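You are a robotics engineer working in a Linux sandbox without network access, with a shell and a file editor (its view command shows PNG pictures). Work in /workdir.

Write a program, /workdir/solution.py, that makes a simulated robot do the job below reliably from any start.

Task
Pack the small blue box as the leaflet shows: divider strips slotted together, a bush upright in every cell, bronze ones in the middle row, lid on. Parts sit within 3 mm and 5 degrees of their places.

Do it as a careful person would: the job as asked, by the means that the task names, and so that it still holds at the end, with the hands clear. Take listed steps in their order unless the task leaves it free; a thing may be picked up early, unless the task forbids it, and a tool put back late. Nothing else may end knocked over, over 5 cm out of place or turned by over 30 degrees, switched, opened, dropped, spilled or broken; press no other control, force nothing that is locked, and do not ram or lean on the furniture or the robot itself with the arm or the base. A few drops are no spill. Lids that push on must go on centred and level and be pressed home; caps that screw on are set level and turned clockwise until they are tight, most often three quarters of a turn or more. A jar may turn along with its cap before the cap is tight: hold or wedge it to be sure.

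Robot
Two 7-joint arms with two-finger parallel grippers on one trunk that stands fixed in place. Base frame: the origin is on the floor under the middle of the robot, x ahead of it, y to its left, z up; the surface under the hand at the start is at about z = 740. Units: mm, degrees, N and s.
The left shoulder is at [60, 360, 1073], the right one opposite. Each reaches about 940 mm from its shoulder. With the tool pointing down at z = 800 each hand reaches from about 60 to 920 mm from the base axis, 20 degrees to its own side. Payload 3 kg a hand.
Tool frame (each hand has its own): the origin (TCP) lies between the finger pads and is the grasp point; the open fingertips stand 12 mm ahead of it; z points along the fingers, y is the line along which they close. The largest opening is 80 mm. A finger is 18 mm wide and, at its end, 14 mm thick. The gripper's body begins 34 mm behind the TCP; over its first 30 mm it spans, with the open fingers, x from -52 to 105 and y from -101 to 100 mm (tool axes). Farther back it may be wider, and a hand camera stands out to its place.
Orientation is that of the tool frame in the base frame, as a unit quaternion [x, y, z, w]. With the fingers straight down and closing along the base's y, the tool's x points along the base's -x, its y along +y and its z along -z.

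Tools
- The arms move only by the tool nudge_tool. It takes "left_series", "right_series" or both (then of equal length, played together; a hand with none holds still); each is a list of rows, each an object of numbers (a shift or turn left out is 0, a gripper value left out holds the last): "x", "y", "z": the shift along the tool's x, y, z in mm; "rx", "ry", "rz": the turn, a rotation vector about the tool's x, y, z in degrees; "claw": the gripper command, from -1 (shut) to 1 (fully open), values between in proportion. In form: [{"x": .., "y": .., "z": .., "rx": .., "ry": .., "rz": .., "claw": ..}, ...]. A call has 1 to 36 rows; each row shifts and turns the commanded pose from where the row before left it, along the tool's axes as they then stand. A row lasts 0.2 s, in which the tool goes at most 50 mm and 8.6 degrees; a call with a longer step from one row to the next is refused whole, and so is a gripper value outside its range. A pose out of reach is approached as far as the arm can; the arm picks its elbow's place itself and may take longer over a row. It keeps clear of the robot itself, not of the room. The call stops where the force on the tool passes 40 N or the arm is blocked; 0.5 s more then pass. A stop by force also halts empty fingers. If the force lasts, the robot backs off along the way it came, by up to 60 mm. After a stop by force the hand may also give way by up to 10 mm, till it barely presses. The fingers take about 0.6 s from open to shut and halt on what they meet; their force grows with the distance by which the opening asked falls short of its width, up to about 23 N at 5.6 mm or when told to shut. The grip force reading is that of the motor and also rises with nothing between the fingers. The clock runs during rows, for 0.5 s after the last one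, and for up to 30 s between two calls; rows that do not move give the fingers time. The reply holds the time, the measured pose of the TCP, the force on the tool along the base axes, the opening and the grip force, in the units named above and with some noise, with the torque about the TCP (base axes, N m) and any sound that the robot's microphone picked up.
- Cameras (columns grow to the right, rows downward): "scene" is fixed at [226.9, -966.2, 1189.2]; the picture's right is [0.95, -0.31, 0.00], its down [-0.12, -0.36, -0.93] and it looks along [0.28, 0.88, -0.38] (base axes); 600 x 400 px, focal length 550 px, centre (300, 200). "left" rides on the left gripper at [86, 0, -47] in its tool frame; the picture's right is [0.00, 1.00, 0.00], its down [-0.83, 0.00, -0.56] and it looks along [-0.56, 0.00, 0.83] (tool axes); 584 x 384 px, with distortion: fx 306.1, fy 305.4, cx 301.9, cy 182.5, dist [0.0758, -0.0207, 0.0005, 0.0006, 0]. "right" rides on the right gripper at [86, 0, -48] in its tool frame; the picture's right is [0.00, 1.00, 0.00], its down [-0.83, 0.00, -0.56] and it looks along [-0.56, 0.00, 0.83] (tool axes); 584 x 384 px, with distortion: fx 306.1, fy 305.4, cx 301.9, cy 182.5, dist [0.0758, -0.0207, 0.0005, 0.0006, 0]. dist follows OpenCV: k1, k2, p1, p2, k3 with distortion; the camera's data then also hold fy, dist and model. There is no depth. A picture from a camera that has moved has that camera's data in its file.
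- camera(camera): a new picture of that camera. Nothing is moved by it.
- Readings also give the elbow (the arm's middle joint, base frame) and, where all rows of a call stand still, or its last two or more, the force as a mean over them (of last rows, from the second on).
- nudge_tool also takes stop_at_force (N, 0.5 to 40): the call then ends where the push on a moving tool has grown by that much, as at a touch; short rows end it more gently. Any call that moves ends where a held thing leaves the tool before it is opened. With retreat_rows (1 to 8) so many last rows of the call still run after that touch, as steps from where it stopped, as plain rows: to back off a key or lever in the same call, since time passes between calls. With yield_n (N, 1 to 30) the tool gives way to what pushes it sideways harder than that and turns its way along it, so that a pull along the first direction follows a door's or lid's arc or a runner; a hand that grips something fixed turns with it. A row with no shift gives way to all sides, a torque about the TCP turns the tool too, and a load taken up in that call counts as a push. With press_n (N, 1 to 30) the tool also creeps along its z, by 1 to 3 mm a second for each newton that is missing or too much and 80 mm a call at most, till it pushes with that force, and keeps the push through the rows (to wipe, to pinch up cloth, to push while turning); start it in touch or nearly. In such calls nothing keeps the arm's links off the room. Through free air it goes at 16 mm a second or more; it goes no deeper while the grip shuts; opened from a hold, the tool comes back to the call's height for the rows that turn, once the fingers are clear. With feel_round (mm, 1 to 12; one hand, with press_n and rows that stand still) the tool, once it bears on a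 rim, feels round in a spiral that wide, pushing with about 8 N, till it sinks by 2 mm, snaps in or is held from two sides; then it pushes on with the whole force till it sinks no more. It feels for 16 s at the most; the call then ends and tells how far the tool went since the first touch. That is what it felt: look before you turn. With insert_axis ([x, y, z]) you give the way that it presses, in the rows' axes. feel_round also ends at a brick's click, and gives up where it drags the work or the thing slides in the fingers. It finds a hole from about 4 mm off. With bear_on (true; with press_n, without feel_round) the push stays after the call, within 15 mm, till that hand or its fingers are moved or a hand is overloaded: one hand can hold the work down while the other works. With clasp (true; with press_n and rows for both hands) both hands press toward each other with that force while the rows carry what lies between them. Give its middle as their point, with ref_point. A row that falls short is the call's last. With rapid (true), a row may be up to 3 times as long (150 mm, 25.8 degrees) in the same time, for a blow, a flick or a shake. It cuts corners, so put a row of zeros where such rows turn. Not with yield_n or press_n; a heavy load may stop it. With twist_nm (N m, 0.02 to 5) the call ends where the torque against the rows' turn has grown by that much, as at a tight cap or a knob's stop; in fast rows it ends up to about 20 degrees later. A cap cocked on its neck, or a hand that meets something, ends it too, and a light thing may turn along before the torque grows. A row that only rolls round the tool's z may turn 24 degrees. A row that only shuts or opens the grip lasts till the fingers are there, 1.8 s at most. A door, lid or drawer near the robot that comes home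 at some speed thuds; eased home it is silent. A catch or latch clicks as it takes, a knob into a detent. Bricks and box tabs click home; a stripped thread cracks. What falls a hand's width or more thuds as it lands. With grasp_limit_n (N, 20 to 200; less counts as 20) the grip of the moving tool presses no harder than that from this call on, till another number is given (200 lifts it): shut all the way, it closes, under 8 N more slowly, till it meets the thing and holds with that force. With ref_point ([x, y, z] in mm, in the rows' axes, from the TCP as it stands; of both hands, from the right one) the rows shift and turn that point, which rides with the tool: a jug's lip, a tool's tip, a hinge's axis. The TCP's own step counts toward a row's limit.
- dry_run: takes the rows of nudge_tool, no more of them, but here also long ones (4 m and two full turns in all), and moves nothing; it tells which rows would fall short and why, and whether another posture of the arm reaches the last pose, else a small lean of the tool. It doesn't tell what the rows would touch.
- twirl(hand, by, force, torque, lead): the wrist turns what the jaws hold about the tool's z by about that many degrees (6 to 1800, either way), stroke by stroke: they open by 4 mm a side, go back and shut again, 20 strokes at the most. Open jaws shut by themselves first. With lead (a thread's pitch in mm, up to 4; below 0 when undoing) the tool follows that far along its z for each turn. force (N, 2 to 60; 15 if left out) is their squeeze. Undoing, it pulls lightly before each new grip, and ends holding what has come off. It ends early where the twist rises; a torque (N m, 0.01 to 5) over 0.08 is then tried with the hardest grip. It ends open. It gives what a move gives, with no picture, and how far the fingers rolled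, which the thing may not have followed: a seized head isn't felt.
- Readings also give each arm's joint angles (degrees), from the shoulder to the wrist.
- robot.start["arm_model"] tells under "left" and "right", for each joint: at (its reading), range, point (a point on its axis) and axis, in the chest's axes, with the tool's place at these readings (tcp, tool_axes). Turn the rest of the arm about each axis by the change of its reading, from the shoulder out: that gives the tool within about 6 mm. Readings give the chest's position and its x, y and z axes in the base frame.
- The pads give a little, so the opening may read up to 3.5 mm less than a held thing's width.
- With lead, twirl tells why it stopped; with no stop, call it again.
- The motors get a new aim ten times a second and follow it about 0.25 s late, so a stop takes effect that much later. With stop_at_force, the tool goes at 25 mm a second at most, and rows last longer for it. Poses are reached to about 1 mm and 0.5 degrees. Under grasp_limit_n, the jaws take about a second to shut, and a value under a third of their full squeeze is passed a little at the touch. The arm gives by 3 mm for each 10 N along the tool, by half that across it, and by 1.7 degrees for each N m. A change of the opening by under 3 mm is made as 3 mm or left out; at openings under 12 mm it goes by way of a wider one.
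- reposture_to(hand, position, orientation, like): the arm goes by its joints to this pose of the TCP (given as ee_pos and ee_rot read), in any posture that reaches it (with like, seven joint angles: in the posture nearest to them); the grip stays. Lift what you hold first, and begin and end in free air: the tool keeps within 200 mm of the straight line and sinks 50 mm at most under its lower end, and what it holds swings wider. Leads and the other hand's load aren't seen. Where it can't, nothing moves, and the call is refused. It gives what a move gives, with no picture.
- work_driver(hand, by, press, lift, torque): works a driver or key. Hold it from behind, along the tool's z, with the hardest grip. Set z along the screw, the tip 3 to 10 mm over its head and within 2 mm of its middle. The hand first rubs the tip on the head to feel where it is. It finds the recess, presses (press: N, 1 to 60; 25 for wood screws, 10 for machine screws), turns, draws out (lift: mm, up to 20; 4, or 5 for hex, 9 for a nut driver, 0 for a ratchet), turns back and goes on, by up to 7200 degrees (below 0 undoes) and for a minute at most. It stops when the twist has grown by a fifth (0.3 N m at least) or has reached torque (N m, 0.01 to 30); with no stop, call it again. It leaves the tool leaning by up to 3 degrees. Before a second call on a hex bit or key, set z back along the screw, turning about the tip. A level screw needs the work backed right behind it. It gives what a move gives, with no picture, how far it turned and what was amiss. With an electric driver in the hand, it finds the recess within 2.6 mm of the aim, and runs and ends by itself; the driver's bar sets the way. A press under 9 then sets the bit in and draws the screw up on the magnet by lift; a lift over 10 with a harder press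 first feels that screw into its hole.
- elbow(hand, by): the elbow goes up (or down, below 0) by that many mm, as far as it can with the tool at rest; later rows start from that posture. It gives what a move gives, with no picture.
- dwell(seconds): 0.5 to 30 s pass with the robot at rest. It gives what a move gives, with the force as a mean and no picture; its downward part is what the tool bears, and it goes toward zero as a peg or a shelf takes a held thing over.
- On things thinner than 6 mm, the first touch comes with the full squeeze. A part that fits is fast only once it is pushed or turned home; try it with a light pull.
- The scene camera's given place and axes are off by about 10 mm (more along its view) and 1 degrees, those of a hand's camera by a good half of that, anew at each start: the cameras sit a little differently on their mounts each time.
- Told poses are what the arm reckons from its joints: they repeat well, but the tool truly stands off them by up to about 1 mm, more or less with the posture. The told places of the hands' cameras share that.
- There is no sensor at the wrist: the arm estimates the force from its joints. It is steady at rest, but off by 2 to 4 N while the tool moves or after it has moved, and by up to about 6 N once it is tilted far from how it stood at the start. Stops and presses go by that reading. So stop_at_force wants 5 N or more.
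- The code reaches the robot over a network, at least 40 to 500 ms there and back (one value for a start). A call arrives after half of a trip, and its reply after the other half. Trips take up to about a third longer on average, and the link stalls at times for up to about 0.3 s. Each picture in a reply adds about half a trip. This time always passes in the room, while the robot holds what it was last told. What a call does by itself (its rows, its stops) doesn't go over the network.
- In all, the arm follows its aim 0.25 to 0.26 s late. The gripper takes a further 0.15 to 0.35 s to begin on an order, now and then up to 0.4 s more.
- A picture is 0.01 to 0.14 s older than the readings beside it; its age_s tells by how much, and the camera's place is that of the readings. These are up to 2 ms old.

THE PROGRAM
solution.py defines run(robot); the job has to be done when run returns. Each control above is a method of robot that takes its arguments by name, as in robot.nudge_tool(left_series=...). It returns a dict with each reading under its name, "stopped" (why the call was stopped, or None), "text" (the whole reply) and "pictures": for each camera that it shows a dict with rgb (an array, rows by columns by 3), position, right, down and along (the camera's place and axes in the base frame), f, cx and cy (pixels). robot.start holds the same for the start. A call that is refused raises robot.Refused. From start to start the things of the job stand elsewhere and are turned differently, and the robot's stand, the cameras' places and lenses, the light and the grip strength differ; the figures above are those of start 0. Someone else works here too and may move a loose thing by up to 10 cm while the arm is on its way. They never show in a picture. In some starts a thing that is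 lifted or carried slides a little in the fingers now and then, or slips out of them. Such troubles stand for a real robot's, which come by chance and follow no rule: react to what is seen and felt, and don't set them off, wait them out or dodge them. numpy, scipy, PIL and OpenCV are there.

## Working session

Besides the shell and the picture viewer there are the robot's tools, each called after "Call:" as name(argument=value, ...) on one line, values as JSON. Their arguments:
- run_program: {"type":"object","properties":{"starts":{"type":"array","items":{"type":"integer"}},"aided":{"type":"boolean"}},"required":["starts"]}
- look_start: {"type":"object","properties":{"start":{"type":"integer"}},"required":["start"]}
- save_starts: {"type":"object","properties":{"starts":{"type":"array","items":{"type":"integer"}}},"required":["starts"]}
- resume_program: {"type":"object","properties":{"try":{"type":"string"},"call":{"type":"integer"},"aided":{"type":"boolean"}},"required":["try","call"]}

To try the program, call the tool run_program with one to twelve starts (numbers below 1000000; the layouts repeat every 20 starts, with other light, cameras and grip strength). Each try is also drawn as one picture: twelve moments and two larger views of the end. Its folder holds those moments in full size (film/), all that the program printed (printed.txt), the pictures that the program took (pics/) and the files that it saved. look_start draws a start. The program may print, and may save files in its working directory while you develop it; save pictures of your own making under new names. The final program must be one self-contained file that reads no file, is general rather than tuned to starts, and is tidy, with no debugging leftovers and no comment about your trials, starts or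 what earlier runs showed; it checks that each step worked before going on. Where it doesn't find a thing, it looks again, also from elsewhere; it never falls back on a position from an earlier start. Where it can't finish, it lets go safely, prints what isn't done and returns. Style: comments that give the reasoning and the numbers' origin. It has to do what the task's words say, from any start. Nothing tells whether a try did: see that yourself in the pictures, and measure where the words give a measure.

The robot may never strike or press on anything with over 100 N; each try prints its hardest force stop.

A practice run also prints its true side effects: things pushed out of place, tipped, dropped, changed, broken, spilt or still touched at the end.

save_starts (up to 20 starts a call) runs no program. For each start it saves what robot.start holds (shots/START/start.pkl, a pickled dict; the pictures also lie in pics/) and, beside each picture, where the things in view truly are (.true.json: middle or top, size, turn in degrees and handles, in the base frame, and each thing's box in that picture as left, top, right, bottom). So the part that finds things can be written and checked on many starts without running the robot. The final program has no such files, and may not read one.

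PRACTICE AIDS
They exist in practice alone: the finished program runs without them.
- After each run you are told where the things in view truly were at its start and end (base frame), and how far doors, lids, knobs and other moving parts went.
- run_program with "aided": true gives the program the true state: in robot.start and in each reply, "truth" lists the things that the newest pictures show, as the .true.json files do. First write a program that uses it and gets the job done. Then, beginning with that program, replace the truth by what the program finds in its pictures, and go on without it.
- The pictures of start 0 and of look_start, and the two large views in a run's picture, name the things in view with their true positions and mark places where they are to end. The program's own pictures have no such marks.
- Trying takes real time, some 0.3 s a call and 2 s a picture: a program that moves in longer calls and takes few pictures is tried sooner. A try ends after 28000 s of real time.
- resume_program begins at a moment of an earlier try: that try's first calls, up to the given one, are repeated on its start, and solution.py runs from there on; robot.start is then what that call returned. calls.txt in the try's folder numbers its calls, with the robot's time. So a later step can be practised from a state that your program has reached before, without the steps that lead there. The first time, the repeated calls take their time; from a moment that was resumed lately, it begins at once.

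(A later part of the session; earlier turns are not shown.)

View /tmp/sc0.png

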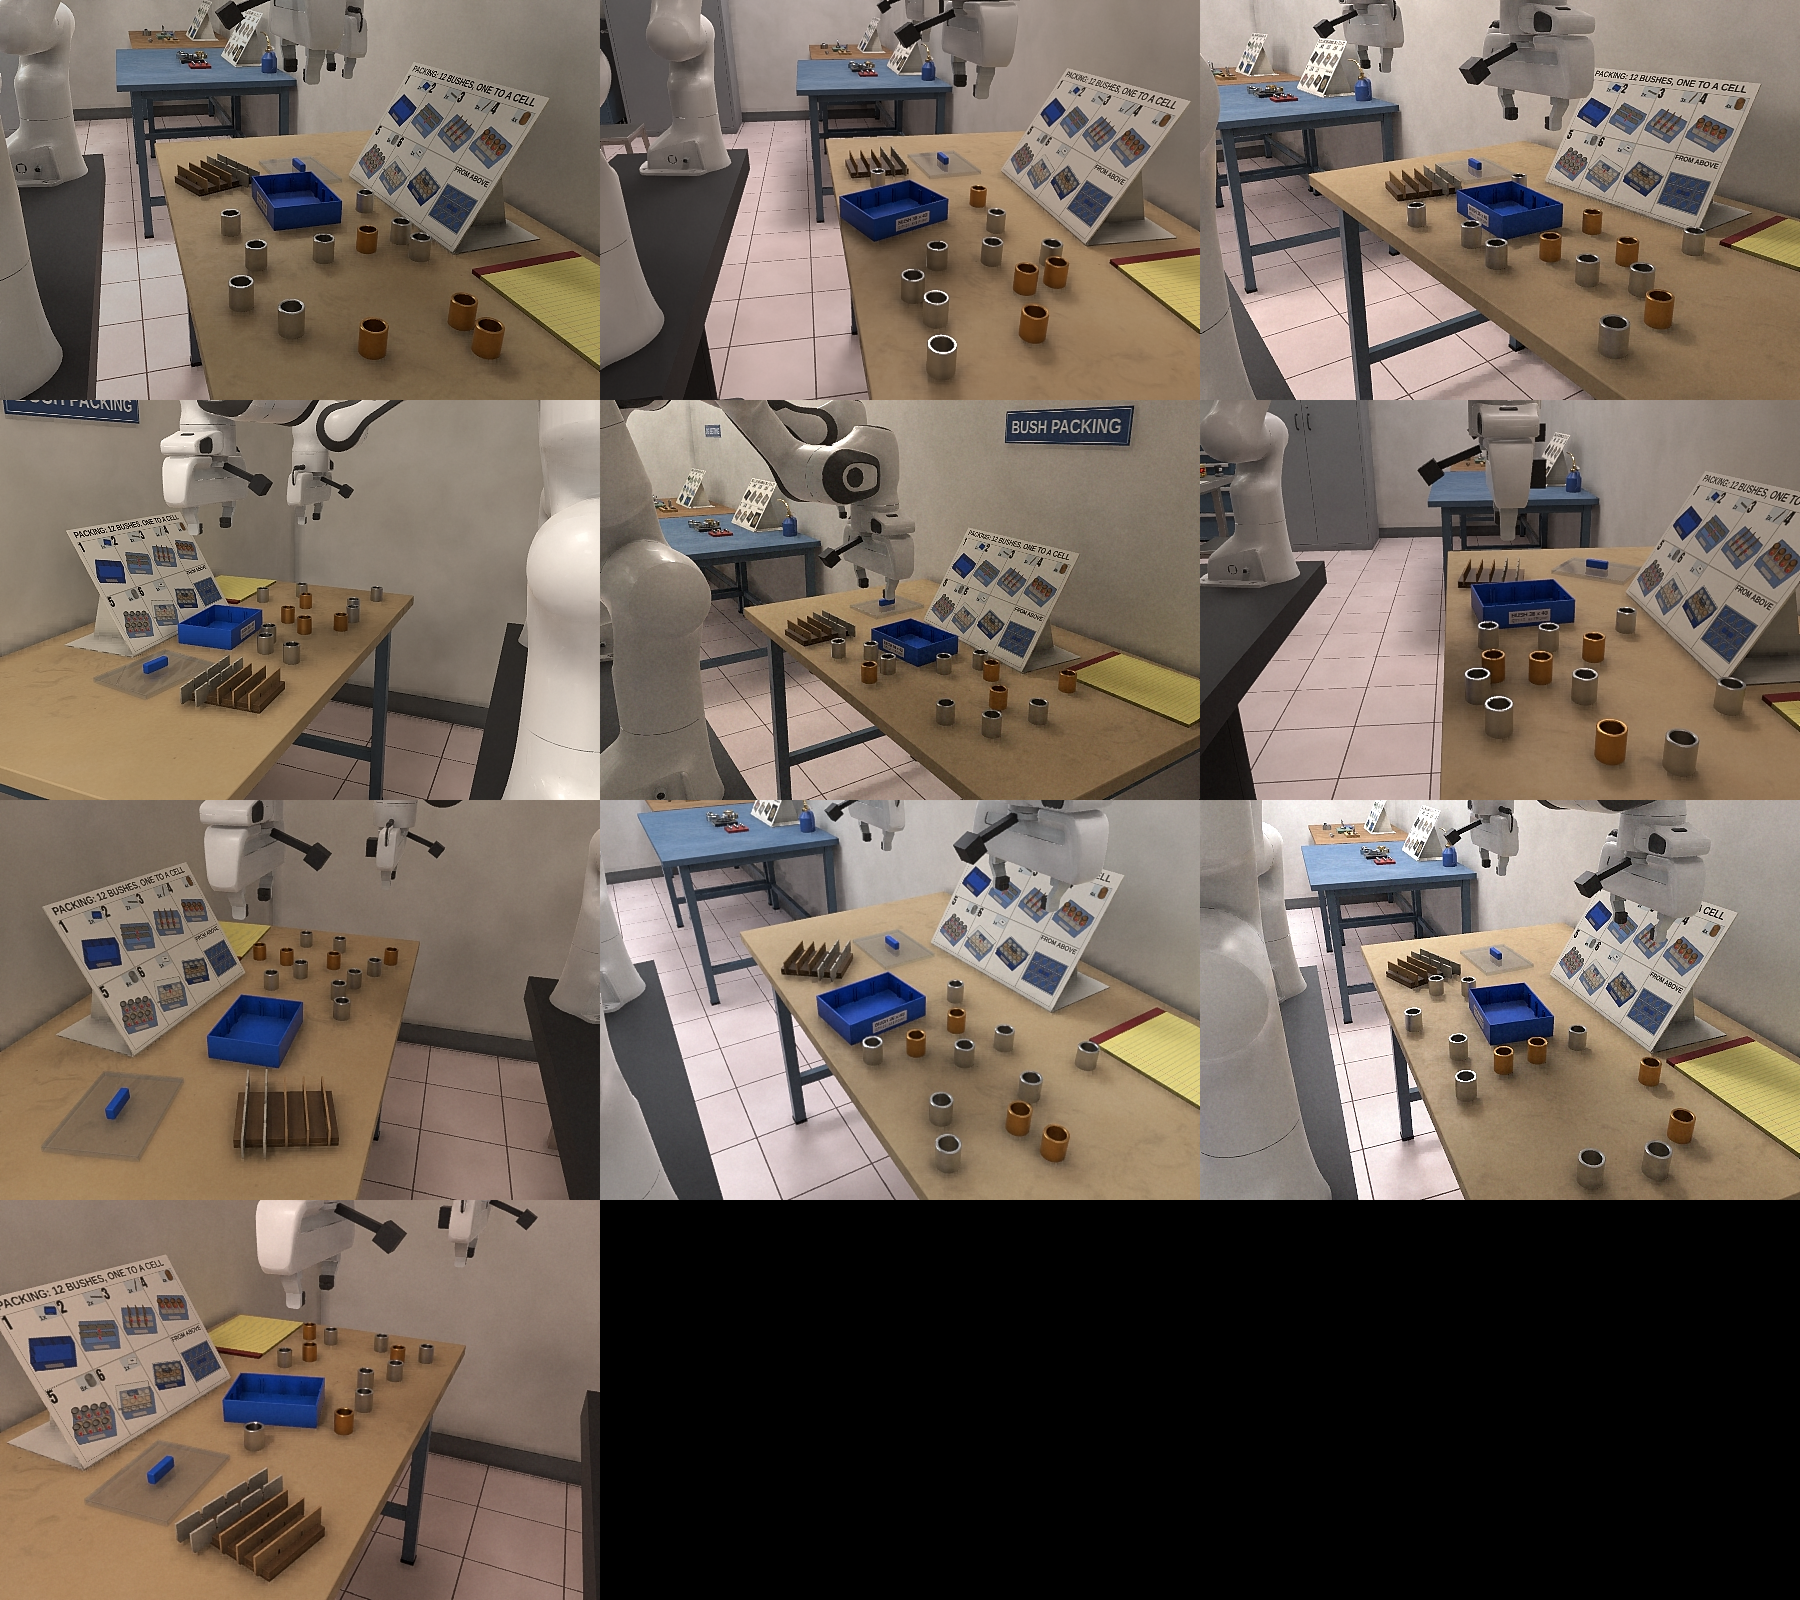

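View /tmp/sc1.png

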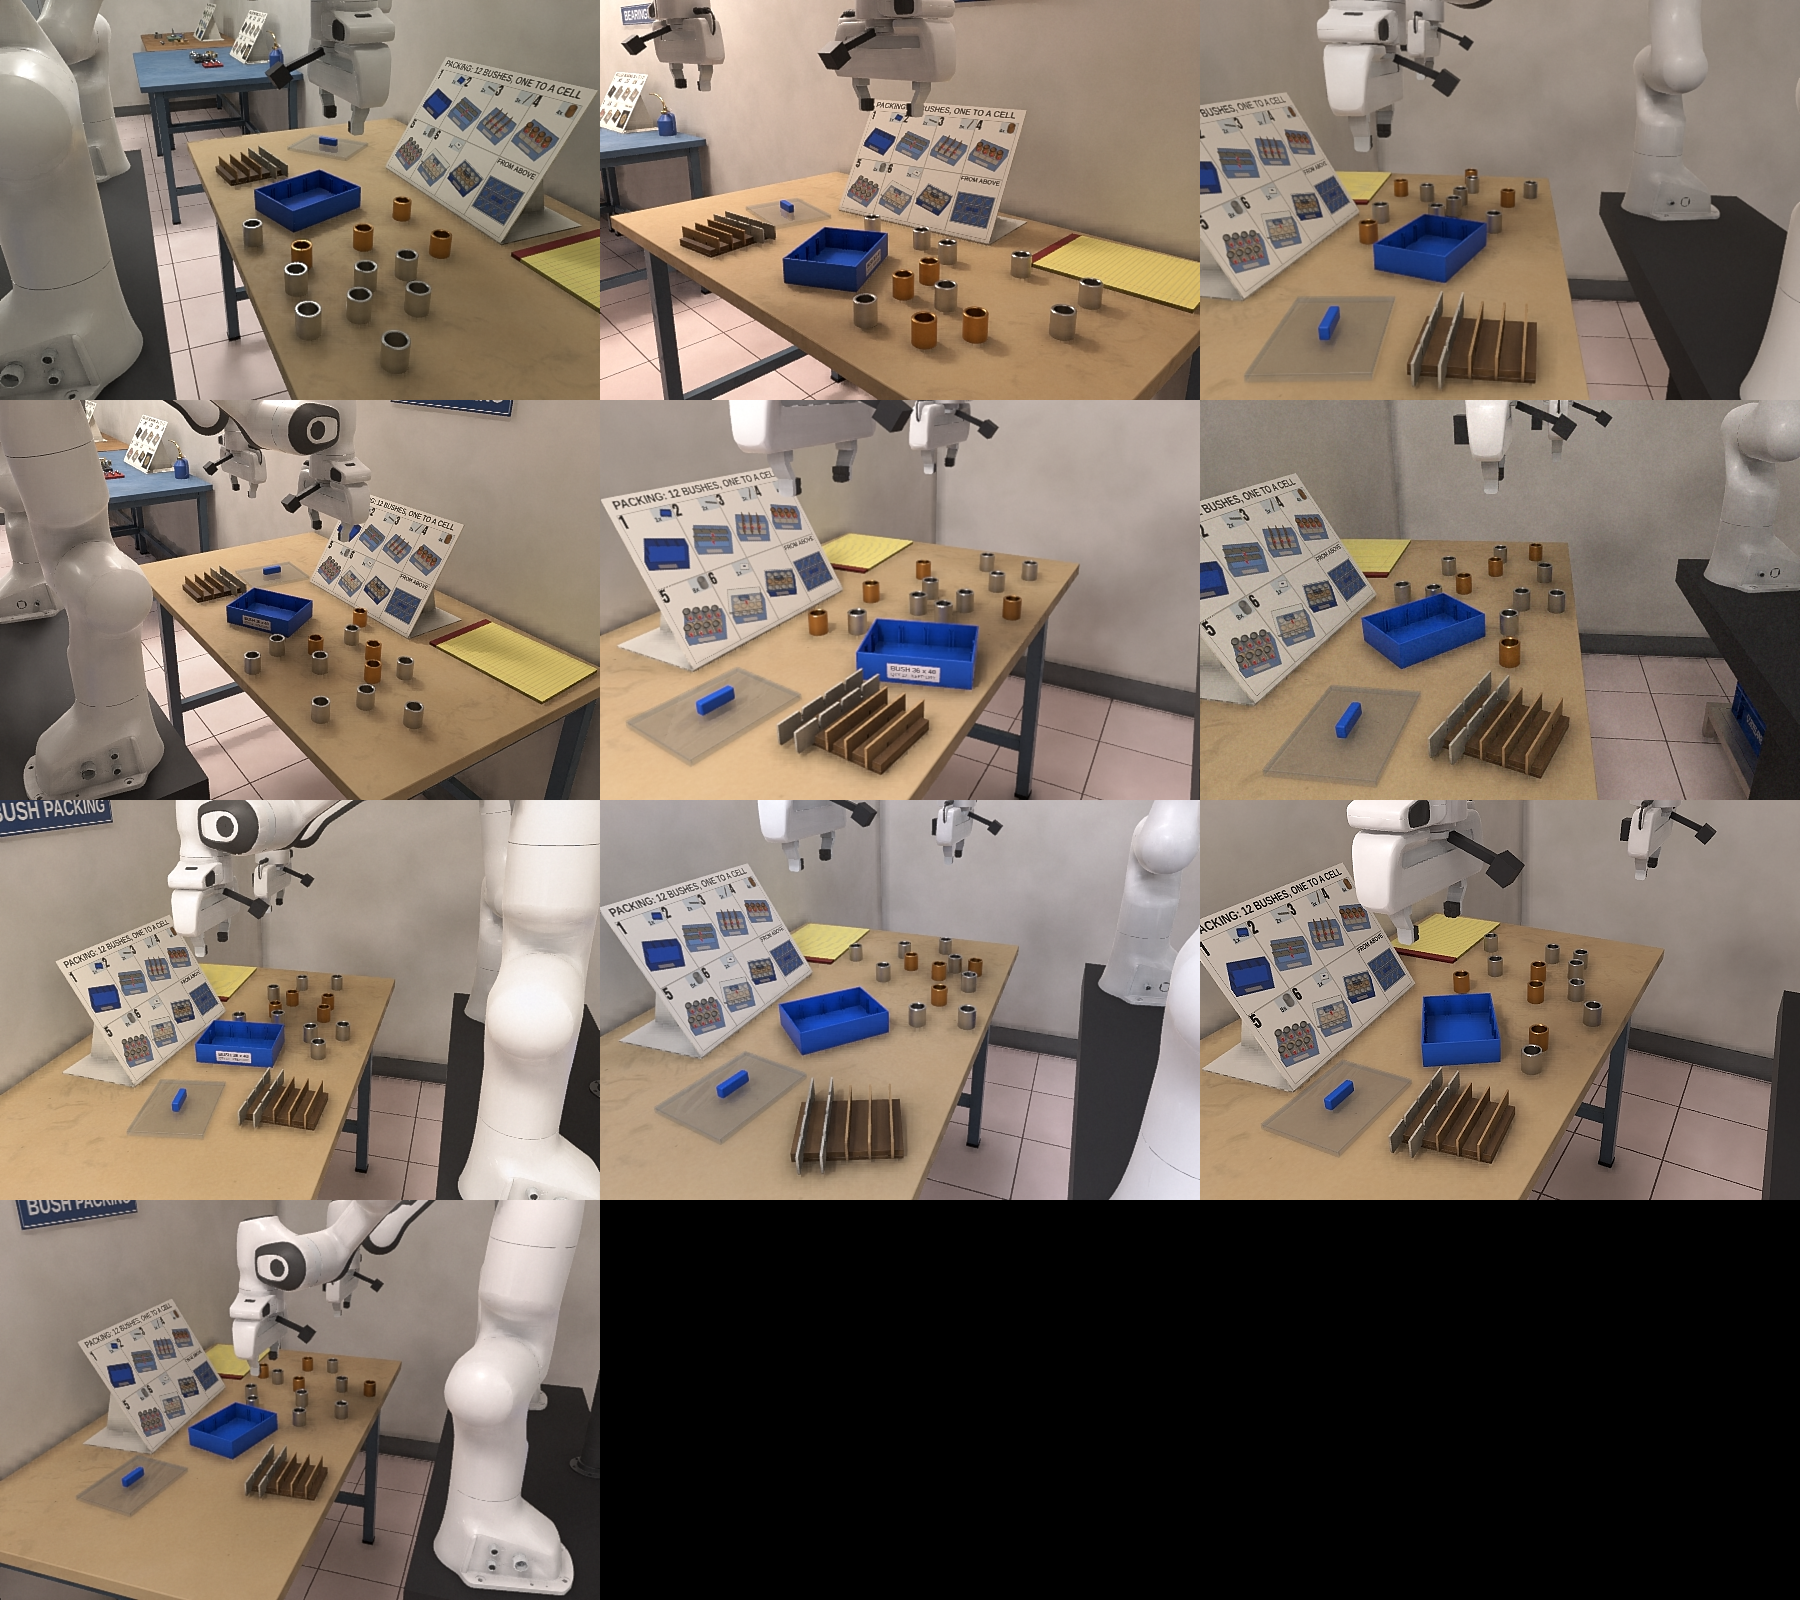

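```bash
cd /workdir; mkdir -p dev; cat > solution.py <<'EOF'
import numpy as np, pickle, time, os
from scipy.spatial.transform import Rotation as Rot
DOWN=Rot.from_quat([0,1,0,0])
def run(robot):
    st={'r':robot.start}
    log=[]
    def pose(h):
        r=st['r']; return np.array(r[h+'_ee_pos']),Rot.from_quat(r[h+'_ee_rot'])
    def go(h,p,R,claw=None,**kw):
        p0,R0=pose(h); p=np.array(p,float)
        rv=(R0.inv()*R).as_rotvec()
        n=int(max(1,np.ceil(np.linalg.norm(p-p0)/40),np.ceil(np.degrees(np.linalg.norm(rv))/8)))
        rows=[];Rc=R0
        for i in range(n):
            d=Rc.inv().apply((p-p0)/n); r=np.degrees(rv/n)
            row=dict(x=d[0],y=d[1],z=d[2],rx=r[0],ry=r[1],rz=r[2])
            if claw is not None: row['claw']=claw
            rows.append({k:float(v) for k,v in row.items()}); Rc=Rc*Rot.from_rotvec(rv/n)
        rows+= [{}]*2
        t=time.time()
        r=robot.nudge_tool(**{h+'_series':rows},**kw); st['r']=r
        p1,R1=pose(h)
        print(h,'go',p,'err',np.round(p1-p,1),np.round(np.degrees((R.inv()*R1).as_rotvec()),2),r['stopped'],r['time_s'],list(r['pictures']),round(time.time()-t,2))
        return r
    def shot(h,name):
        t=time.time()
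        r=robot.camera(camera=h); 
        print(name,list(r['pictures']),r.get('time_s'),round(time.time()-t,2))
        log.append((name,h,r))
    def Y(yaw,pitch=0): return Rot.from_euler('z',yaw,degrees=True)*Rot.from_euler('y',pitch,degrees=True)*DOWN
    r=go('left',[640,60,1000],Y(0,-15)); print(r['text']); shot('left','leaf1')
    go('left',[680,40,980],Y(0,-15)); shot('left','leaf2')
    go('left',[680,-60,980],Y(0,-15)); shot('left','leaf3')
    go('left',[541,18,960],Y(0,20)); shot('left','box1')
    go('left',[541,18,860],Y(0,0)); shot('left','box2')
    go('left',[500,18,830],Y(0,0)); shot('left','box3')
    go('left',[541,18,860],Y(-89,0)); shot('left','box4')
    go('left',[541,50,830],Y(-89,0)); shot('left','box5')
    go('left',[412,212,880],Y(-67,0)); shot('left','rack1')
    go('left',[412,212,830],Y(-67,0)); shot('left','rack2')
    go('left',[412,212,850],Y(23,0)); shot('left','rack3')
    go('left',[600,250,880],Y(0,0)); shot('left','lid1')
    go('right',[526,-200,850],Y(0,0)); shot('right','bush1')
    go('right',[526,-200,800],Y(0,0)); shot('right','bush2')
    go('right',[526,-300,1050],Y(0,30)); shot('right','over')
    pickle.dump(log,open('log.pkl','wb'))
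EOF
```

```text
(no output)
```

Call:
run_program(starts=[0], aided=true)

```text
start 0: the program ran to its end; ended at 41 s after 30 calls; force stops 0; side effects: none; picture: runs/002_start0/film.png
truly, at the start (base frame, mm): small transit box middle [541.0, 18.0, 763.0], turned -89.0 degrees; long divider strip middle [440.0, 223.0, 762.0], turned -67.0 degrees; long divider strip middle [467.0, 235.0, 762.0], turned -67.0 degrees; short divider strip middle [357.0, 189.0, 762.0], turned -67.0 degrees; short divider strip middle [384.0, 200.0, 762.0], turned -67.0 degrees; short divider strip middle [412.0, 212.0, 762.0], turned -67.0 degrees; steel bush middle [526.0, -200.0, 760.0], turned -59.0 degrees; steel bush middle [417.0, -381.0, 760.0], turned 4.0 degrees; steel bush middle [413.0, -194.0, 760.0], turned -78.0 degrees; steel bush middle [366.0, -302.0, 760.0], turned 67.0 degrees; bronze bush middle [648.0, -426.0, 760.0], turned -71.0 degrees; bronze bush middle [646.0, -488.0, 760.0], turned 110.0 degrees; bronze bush middle [504.0, -449.0, 760.0], turned 62.0 degrees; bronze bush middle [612.0, -186.0, 760.0], turned -92.0 degrees; steel bush middle [687.0, -236.0, 760.0], turned 94.0 degrees; steel bush middle [684.0, -170.0, 760.0], turned 7.0 degrees
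truly, at the end (base frame, mm): small transit box middle [541.0, 18.0, 763.0], turned -89.0 degrees; long divider strip middle [440.0, 223.0, 762.0], turned -67.0 degrees; long divider strip middle [467.0, 235.0, 762.0], turned -67.0 degrees; short divider strip middle [357.0, 189.0, 762.0], turned -67.0 degrees; short divider strip middle [384.0, 200.0, 762.0], turned -67.0 degrees; short divider strip middle [412.0, 212.0, 762.0], turned -67.0 degrees; steel bush middle [526.0, -200.0, 760.0], turned -59.0 degrees; steel bush middle [417.0, -381.0, 760.0], turned 4.0 degrees; steel bush middle [413.0, -194.0, 760.0], turned -78.0 degrees; steel bush middle [366.0, -302.0, 760.0], turned 67.0 degrees; bronze bush middle [648.0, -426.0, 760.0], turned -71.0 degrees; bronze bush middle [646.0, -488.0, 760.0], turned 110.0 degrees; bronze bush middle [504.0, -449.0, 760.0], turned 62.0 degrees; bronze bush middle [612.0, -186.0, 760.0], turned -92.0 degrees; steel bush middle [687.0, -236.0, 760.0], turned 94.0 degrees; steel bush middle [684.0, -170.0, 760.0], turned 7.0 degrees
left go [ 640.   60. 1000.] err [ 0.  -0.9  0.2] [-0.03  0.07 -0.23] None 1.5 [] 1.15
time_s: 1.5
left_ee_pos: [640.0, 59.1, 1000.2]
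left_ee_rot: [-0.002, 0.992, 0.0, 0.13]
left_ft_force: [0.1, -0.6, 1.8]
left_mean force: [0.09, -0.81, 2.19]
left_moment: [0.03, 0.02, -0.03]
left_gripper_width: 80.0
left_finger_force: 0.1
left_joint angles: [25.6, 16.3, 3.0, 111.6, -12.3, 39.6, 37.3]
left_elbow: [210.1, 283.2, 1353.0]
right_ee_pos: [457.3, -267.2, 1068.7]
right_ee_rot: [0.0, 1.0, 0.0, 0.0]
right_ft_force: [1.0, -0.4, 0.0]
right_mean force: [0.81, -0.37, 0.16]
right_moment: [0.05, 0.01, 0.05]
right_gripper_width: 80.0
right_finger_force: 0.0
right_joint angles: [7.7, -24.3, 5.1, 144.0, 2.4, 60.3, 11.2]
right_elbow: [4.1, -360.0, 1395.1]
left joints allow a turn about the tool's z of: [270.0, -90.0]
chest position: [-0.1, -0.1, 1073.0]
chest axes: [[1.0, 0.0, 0.0], [0.0, 1.0, 0.0], [0.0, 0.0, 1.0]]
leaf1 ['left'] None 1.13
left go [680.  40. 980.] err [ 0.2  0.5 -0.6] [ 0.14 -0.06  0.21] None 3.7 [] 0.97
leaf2 ['left'] None 0.97
left go [680. -60. 980.] err [ 0.  -0.8 -0.2] [0.01 0.18 0.11] None 6.1 [] 1.17
leaf3 ['left'] None 1.09
left go [541.  18. 960.] err [-0.3  0.4  0.5] [ 0.   -0.42  0.  ] None 8.9 [] 1.58
box1 ['left'] None 1.15
left go [541.  18. 860.] err [-0.3  0.1 -0.3] [-0.23  0.11 -0.11] None 11.2 [] 1.63
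box2 ['left'] None 1.19
left go [500.  18. 830.] err [-0.1  0.3  0. ] [ 0.34  0.11 -0.23] None 13.4 [] 1.0
box3 ['left'] None 0.84
left go [541.  18. 860.] err [ 0.3 -0.6  0.3] [-0.    0.32  0.35] None 17.6 [] 2.06
box4 ['left'] None 1.42
left go [541.  50. 830.] err [-0.2 -0.3 -0.8] [ 0.08 -0.08 -0.13] None 19.8 [] 0.99
box5 ['left'] None 0.87
left go [412. 212. 880.] err [ 0.2  0.3 -0.5] [-0.1   0.06  0.16] None 22.8 [] 1.71
rack1 ['left'] None 1.48
left go [412. 212. 830.] err [-0.3 -0.4  0.8] [-0.1   0.06 -0.26] None 25.0 [] 1.12
rack2 ['left'] None 0.96
left go [412. 212. 850.] err [ 0.  -0.3 -0.4] [0.22 0.05 0.04] None 29.2 [] 2.53
rack3 ['left'] None 1.23
left go [600. 250. 880.] err [ 0.3 -0.3  0.2] [0. 0. 0.] None 32.0 [] 1.34
lid1 ['left'] None 0.91
right go [ 526. -200.  850.] err [-0.1 -0.1 -0.7] [0.   0.11 0.  ] None 35.0 [] 1.73
bush1 ['right'] None 1.24
right go [ 526. -200.  800.] err [-0.1 -0.2  1.1] [0. 0. 0.] None 37.1 [] 1.31
bush2 ['right'] None 1.03
right go [ 526. -300. 1050.] err [-0.8 -0.3 -0.6] [ 0.06 -0.2  -0.22] None 40.3 [] 1.72
over ['right'] None 1.32
```

```bash
cd /workdir; ls -R runs/002_start0 | head -80; cat runs/002_start0/calls.txt | cut -c1-150 | head -5; python3 -c "
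import pickle,cv2,numpy as np
L=pickle.load(open('runs/002_start0/log.pkl','rb'))
print(L[0][2].keys(), L[0][2]['text'])
D={n:r['pictures'][h]['rgb'][:,:,::-1] for n,h,r in L}
up=lambda a,s=1.5:cv2.resize(a,None,fx=s,fy=s,interpolation=cv2.INTER_CUBIC)
cv2.imwrite('/tmp/a.png',np.vstack([up(D[k][::-1,::-1].copy(),2) for k in ['leaf2','leaf3']]))
cv2.imwrite('/tmp/b.png',np.vstack([np.hstack([up(D[k]) for k in r]) for r in [['box1','box2'],['box3','box5']]]))
cv2.imwrite('/tmp/c.png',np.vstack([np.hstack([up(D[k]) for k in r]) for r in [['rack1','rack2'],['rack3','lid1'],['bush2','over']]]))
"
```

```text
runs/002_start0:
calls.txt
film
film.png
log.pkl
pics
printed.txt
solution.py

runs/002_start0/film:
00_0s.png
01_6s.png
02_6s.png
03_11s.png
04_18s.png
05_23s.png
06_23s.png
07_29s.png
08_35s.png
09_40s.png
10_40s.png
11_41s.png

runs/002_start0/pics:
000_left.json
000_left.png
000_right.json
000_right.png
000_scene.json
000_scene.png
002_left.json
002_left.png
004_left.json
004_left.png
007_left.json
007_left.png
009_left.json
009_left.png
012_left.json
012_left.png
014_left.json
014_left.png
017_left.json
017_left.png
019_left.json
019_left.png
022_left.json
022_left.png
024_left.json
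024_left.png
027_left.json
027_left.png
029_left.json
029_left.png
032_right.json
032_right.png
034_right.json
034_right.png
037_right.json
037_right.png
1 1.5 s nudge_tool
2 1.9 s camera
3 3.7 s nudge_tool
4 4.0 s camera
5 6.1 s nudge_tool
dict_keys(['stopped', 'text', 'taken', 'truth', 'pictures']) taken
```

View /tmp/a.png

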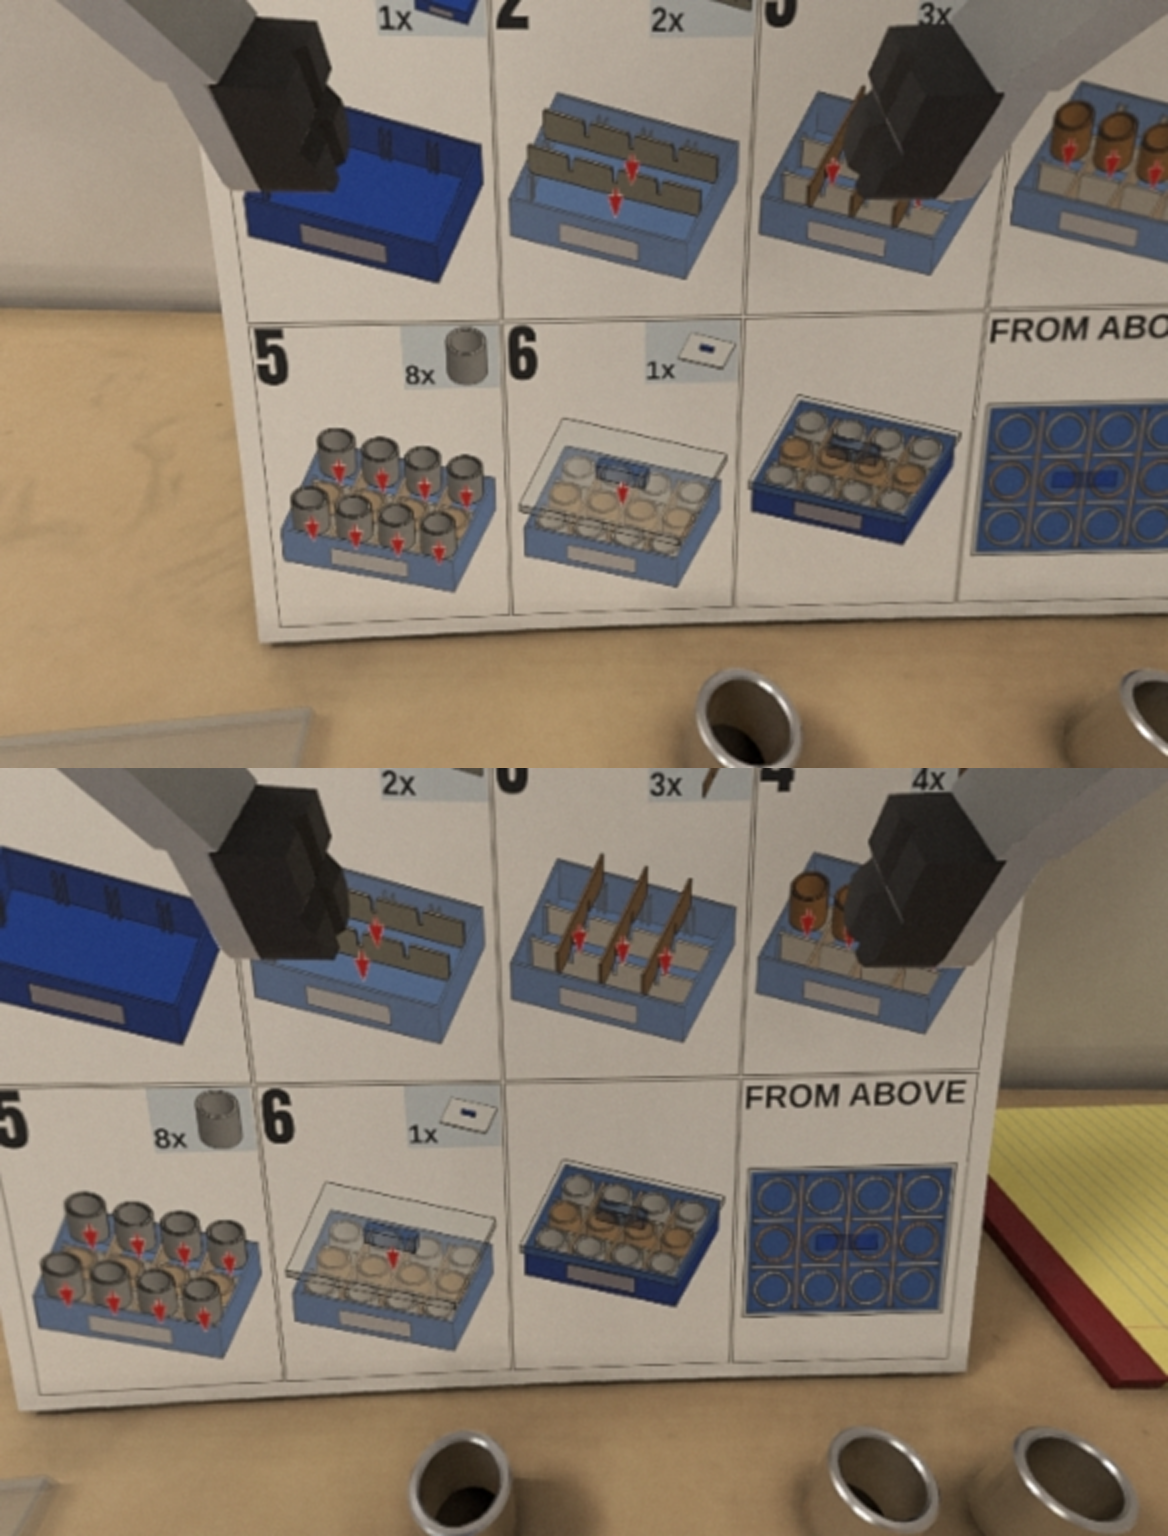

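View /tmp/b.png

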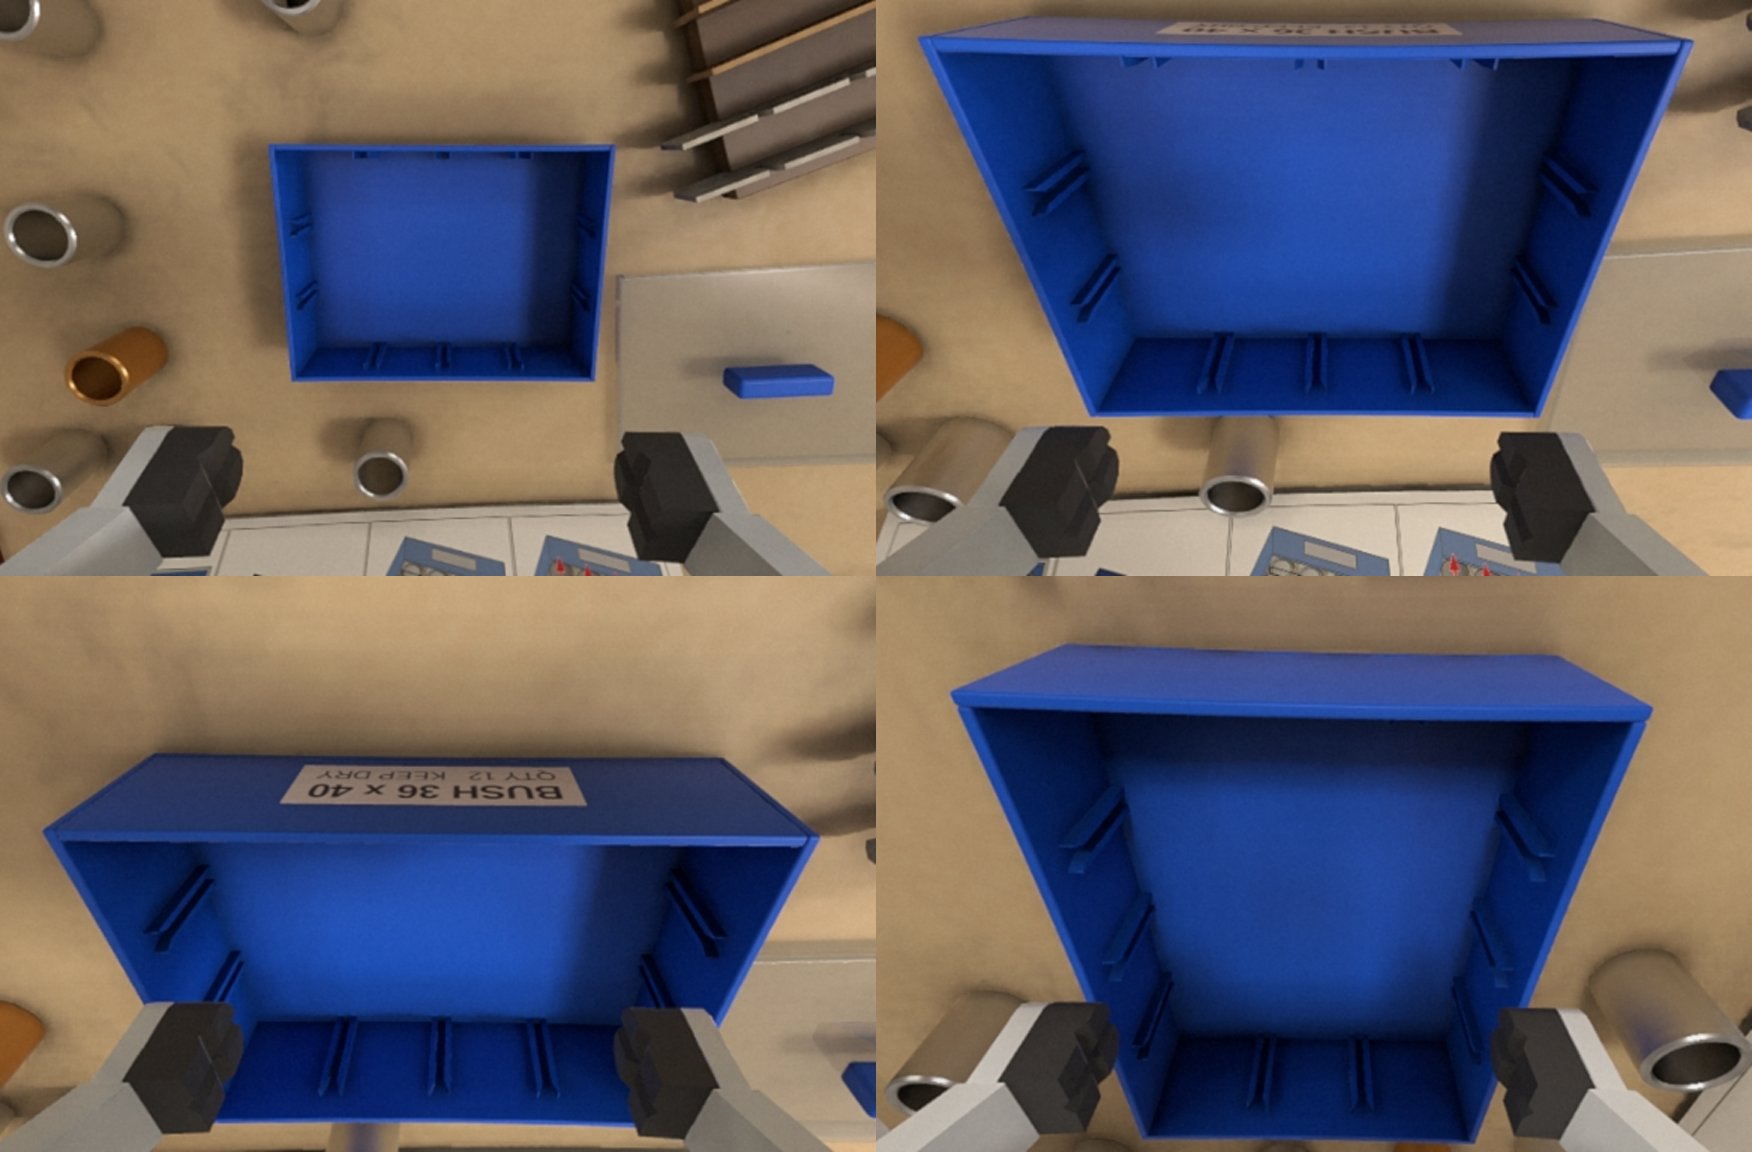

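View /tmp/c.png

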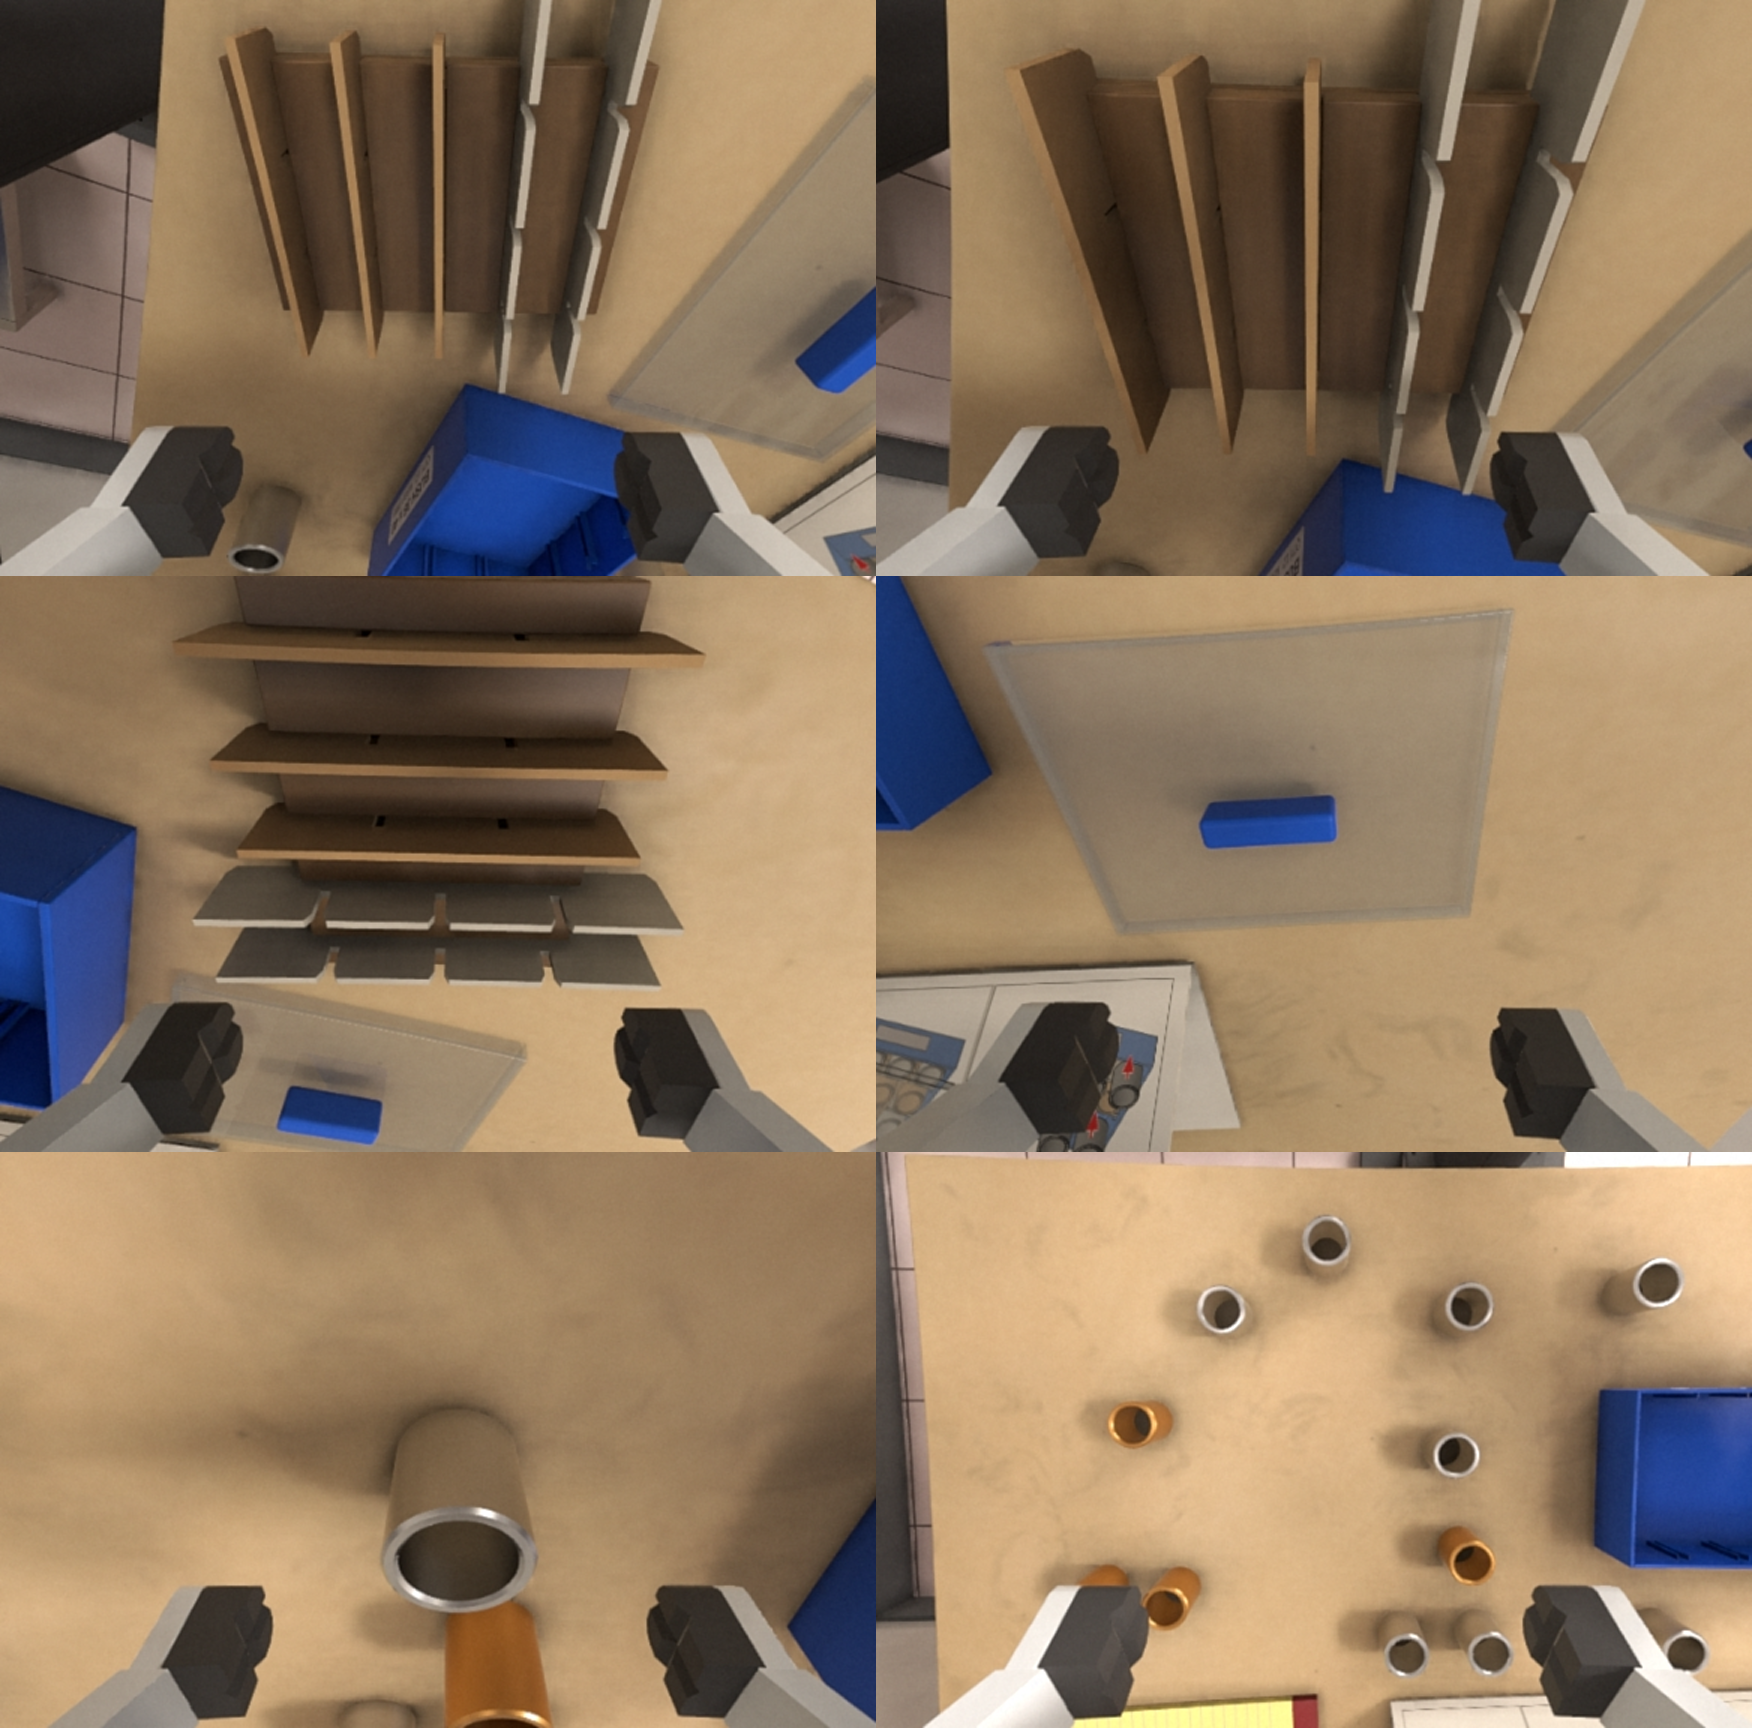

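```bash
cd /workdir; cat > dev/v0.py <<'EOF'
import numpy as np, cv2, pickle
from scipy.spatial.transform import Rotation as Rot
from scipy.optimize import least_squares
from scipy.ndimage import map_coordinates
class View:
    def __init__(s,pic):
        s.rgb=pic['rgb'].astype(np.float32)
        s.p0=np.array(pic['position'],float)
        s.R0=Rot.from_matrix(np.array([pic['right'],pic['down'],pic['along']]).T).as_matrix()
        s.f=np.array([pic['f'],pic.get('fy',pic['f'])]); s.c=np.array([pic['cx'],pic['cy']]); s.d=np.array(pic.get('dist',np.zeros(5)))
        s.cal=np.zeros(10)
    def pose(s):
        return s.p0+s.R0@s.cal[:3], s.R0@Rot.from_rotvec(np.radians(s.cal[3:6])).as_matrix()
    def proj(s,X):
        p,R=s.pose(); q=(X-p)@R; x=q[...,0]/q[...,2]; y=q[...,1]/q[...,2]
        k1,k2,p1,p2,k3=s.d; k1=k1+s.cal[9]; r2=x*x+y*y; g=1+r2*(k1+r2*(k2+r2*k3))
        return np.stack([x*g+2*p1*x*y+p2*(r2+2*x*x),y*g+p1*(r2+2*y*y)+2*p2*x*y],-1)*s.f*(1+s.cal[6])+s.c+s.cal[7:9]
    def ray(s,uv):
        K=np.array([[s.f[0],0,s.c[0]],[0,s.f[1],s.c[1]],[0,0,1]])
        n=cv2.undistortPoints(np.array(uv,float).reshape(-1,1,2),K,s.d).reshape(-1,2)
        p,R=s.pose(); return p,np.c_[n,np.ones(len(n))]@R.T
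def Rz(a):
    c,s=np.cos(np.radians(a)),np.sin(np.radians(a)); return np.array([[c,-s,0],[s,c,0],[0,0,1]])
def sil(v,b,L=179,W=135,H=47,step=3):
    p,_=v.pose(); R=Rz(b[3]); c=(p-b[:3])@R; h=np.array([L/2,W/2,H/2]); c[2]-=H/2
    P=[];T=[]
    for ax in range(3):
        i,j=[k for k in range(3) if k!=ax]
        for si in(-1,1):
            for sj in(-1,1):
                if (si*c[i]>h[i])!=(sj*c[j]>h[j]):
                    t=np.arange(-h[ax]+3,h[ax]-2.9,step); q=np.zeros((len(t),3)); q[:,ax]=t/h[ax]; q[:,i]=si; q[:,j]=sj
                    P.append(q); T.append(np.tile(np.eye(3)[ax],(len(t),1)))
    return np.vstack(P),np.vstack(T)
def world(P,b,dim): return (P*dim/2+[0,0,dim[2]/2])@Rz(b[3]).T+b[:3]
def measure(v,b,dim,rad):
    P,T=sil(v,b); X=world(P,b,dim); u=v.proj(X); t=v.proj(X+T@Rz(b[3]).T*.5)-u; t/=np.linalg.norm(t,axis=1)[:,None]
    n=np.c_[t[:,1],-t[:,0]]; cen=v.proj(b[:3]+[0,0,23]); n*=np.sign(((u-cen)*n).sum(1))[:,None]
    ch=v.rgb[...,2]-v.rgb[...,0]
    s=np.arange(-rad-3,rad+3.01,.5); q=u[:,None]+s[None,:,None]*n[:,None]
    pr=map_coordinates(ch,[q[...,1],q[...,0]],order=1,cval=np.nan)
    g=pr[:,:-4]-pr[:,4:]; ss=s[2:-2]; ok=~np.isnan(g).any(1); g=np.nan_to_num(g)
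    k=np.clip(g.argmax(1),4,len(ss)-5); idx=k[:,None]+np.arange(-4,5); w=np.maximum(np.take_along_axis(g,idx,1)-.3*g.max(1)[:,None],0)
    off=(w*ss[idx]).sum(1)/(w.sum(1)+1e-9)
    r=np.arange(len(k)); ok&=(pr[r,k-2]>30)&(pr[r,k+6]<-15)
    return P[ok],(u+off[:,None]*n)[ok],n[ok]
if __name__=='__main__':
    L=pickle.load(open('runs/002_start0/log.pkl','rb'))
    V={n:View(r['pictures'][h]) for n,h,r in L}
    vs=[V[k] for k in ['box1','box2','box3','box4','box5','rack1','rack3']]
    for free in ([*range(10)],[*range(10)]+[14,15,16],[*range(10)]+[10,11,12,13],range(17)):
        free=list(free)
        x=np.r_[541,18,740,-89,np.zeros(10),179,135,47.]
        for rad in (25,12,5,3,3):
            for v in vs: v.cal=x[4:14]
            M=[measure(v,x[:4],x[14:],rad) for v in vs]
            def res(z):
                y=x.copy(); y[free]=z; o=[]
                for v,(P,u,n) in zip(vs,M):
                    v.cal=y[4:14]; o.append(((v.proj(world(P,y[:4],y[14:]))-u)*n).sum(1))
                return np.concatenate(o)
            r=least_squares(res,x[free],loss='cauchy',f_scale=max(.5,rad/8),x_scale='jac'); x[free]=r.x
        np.set_printoptions(precision=3,suppress=True,linewidth=150)
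        e=res(r.x); print(x,np.median(abs(e)),np.median(e),len(e))
        i=0
        for m in M: print('   ',len(m[0]),round(np.median(abs(e[i:i+len(m[0])])),2),end=''); i+=len(m[0])
        print()
EOF
python3 dev/v0.py
```

```text
[540.285  17.246 742.175 -89.008   3.712   2.673  -3.612  -0.069   0.5    -0.995   0.      0.      0.      0.    179.    135.     47.   ] 0.19993286158823922 0.10419962101547511 969
    204 0.13    149 0.29    145 0.32    151 0.09    200 0.15    45 0.48    75 0.48
[540.253  17.22  742.273 -89.166   4.072   2.534  -2.778  -0.083   0.372  -0.874   0.      0.      0.      0.    178.585 134.46   46.511] 0.10813231612396988 -0.011608181892526612 966
    204 0.09    149 0.14    144 0.12    151 0.06    198 0.1    44 0.26    76 0.14
[540.319  17.285 742.297 -89.106   3.888   2.677  -4.276  -0.138   0.352  -0.907   0.001  -0.698   0.292   0.01  179.    135.     47.   ] 0.17053073808515162 0.07709798817407118 969
    204 0.12    148 0.19    148 0.23    151 0.09    198 0.16    45 0.61    75 0.55
[540.26   17.187 742.23  -89.186   4.162   2.712  -2.663  -0.158   0.244  -0.858   0.001  -0.728   0.596  -0.001 178.361 134.278  46.684] 0.08854525622400475 -0.002948779106531825 967
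    204 0.07    149 0.17    147 0.11    151 0.06    198 0.09    43 0.1    75 0.11
```

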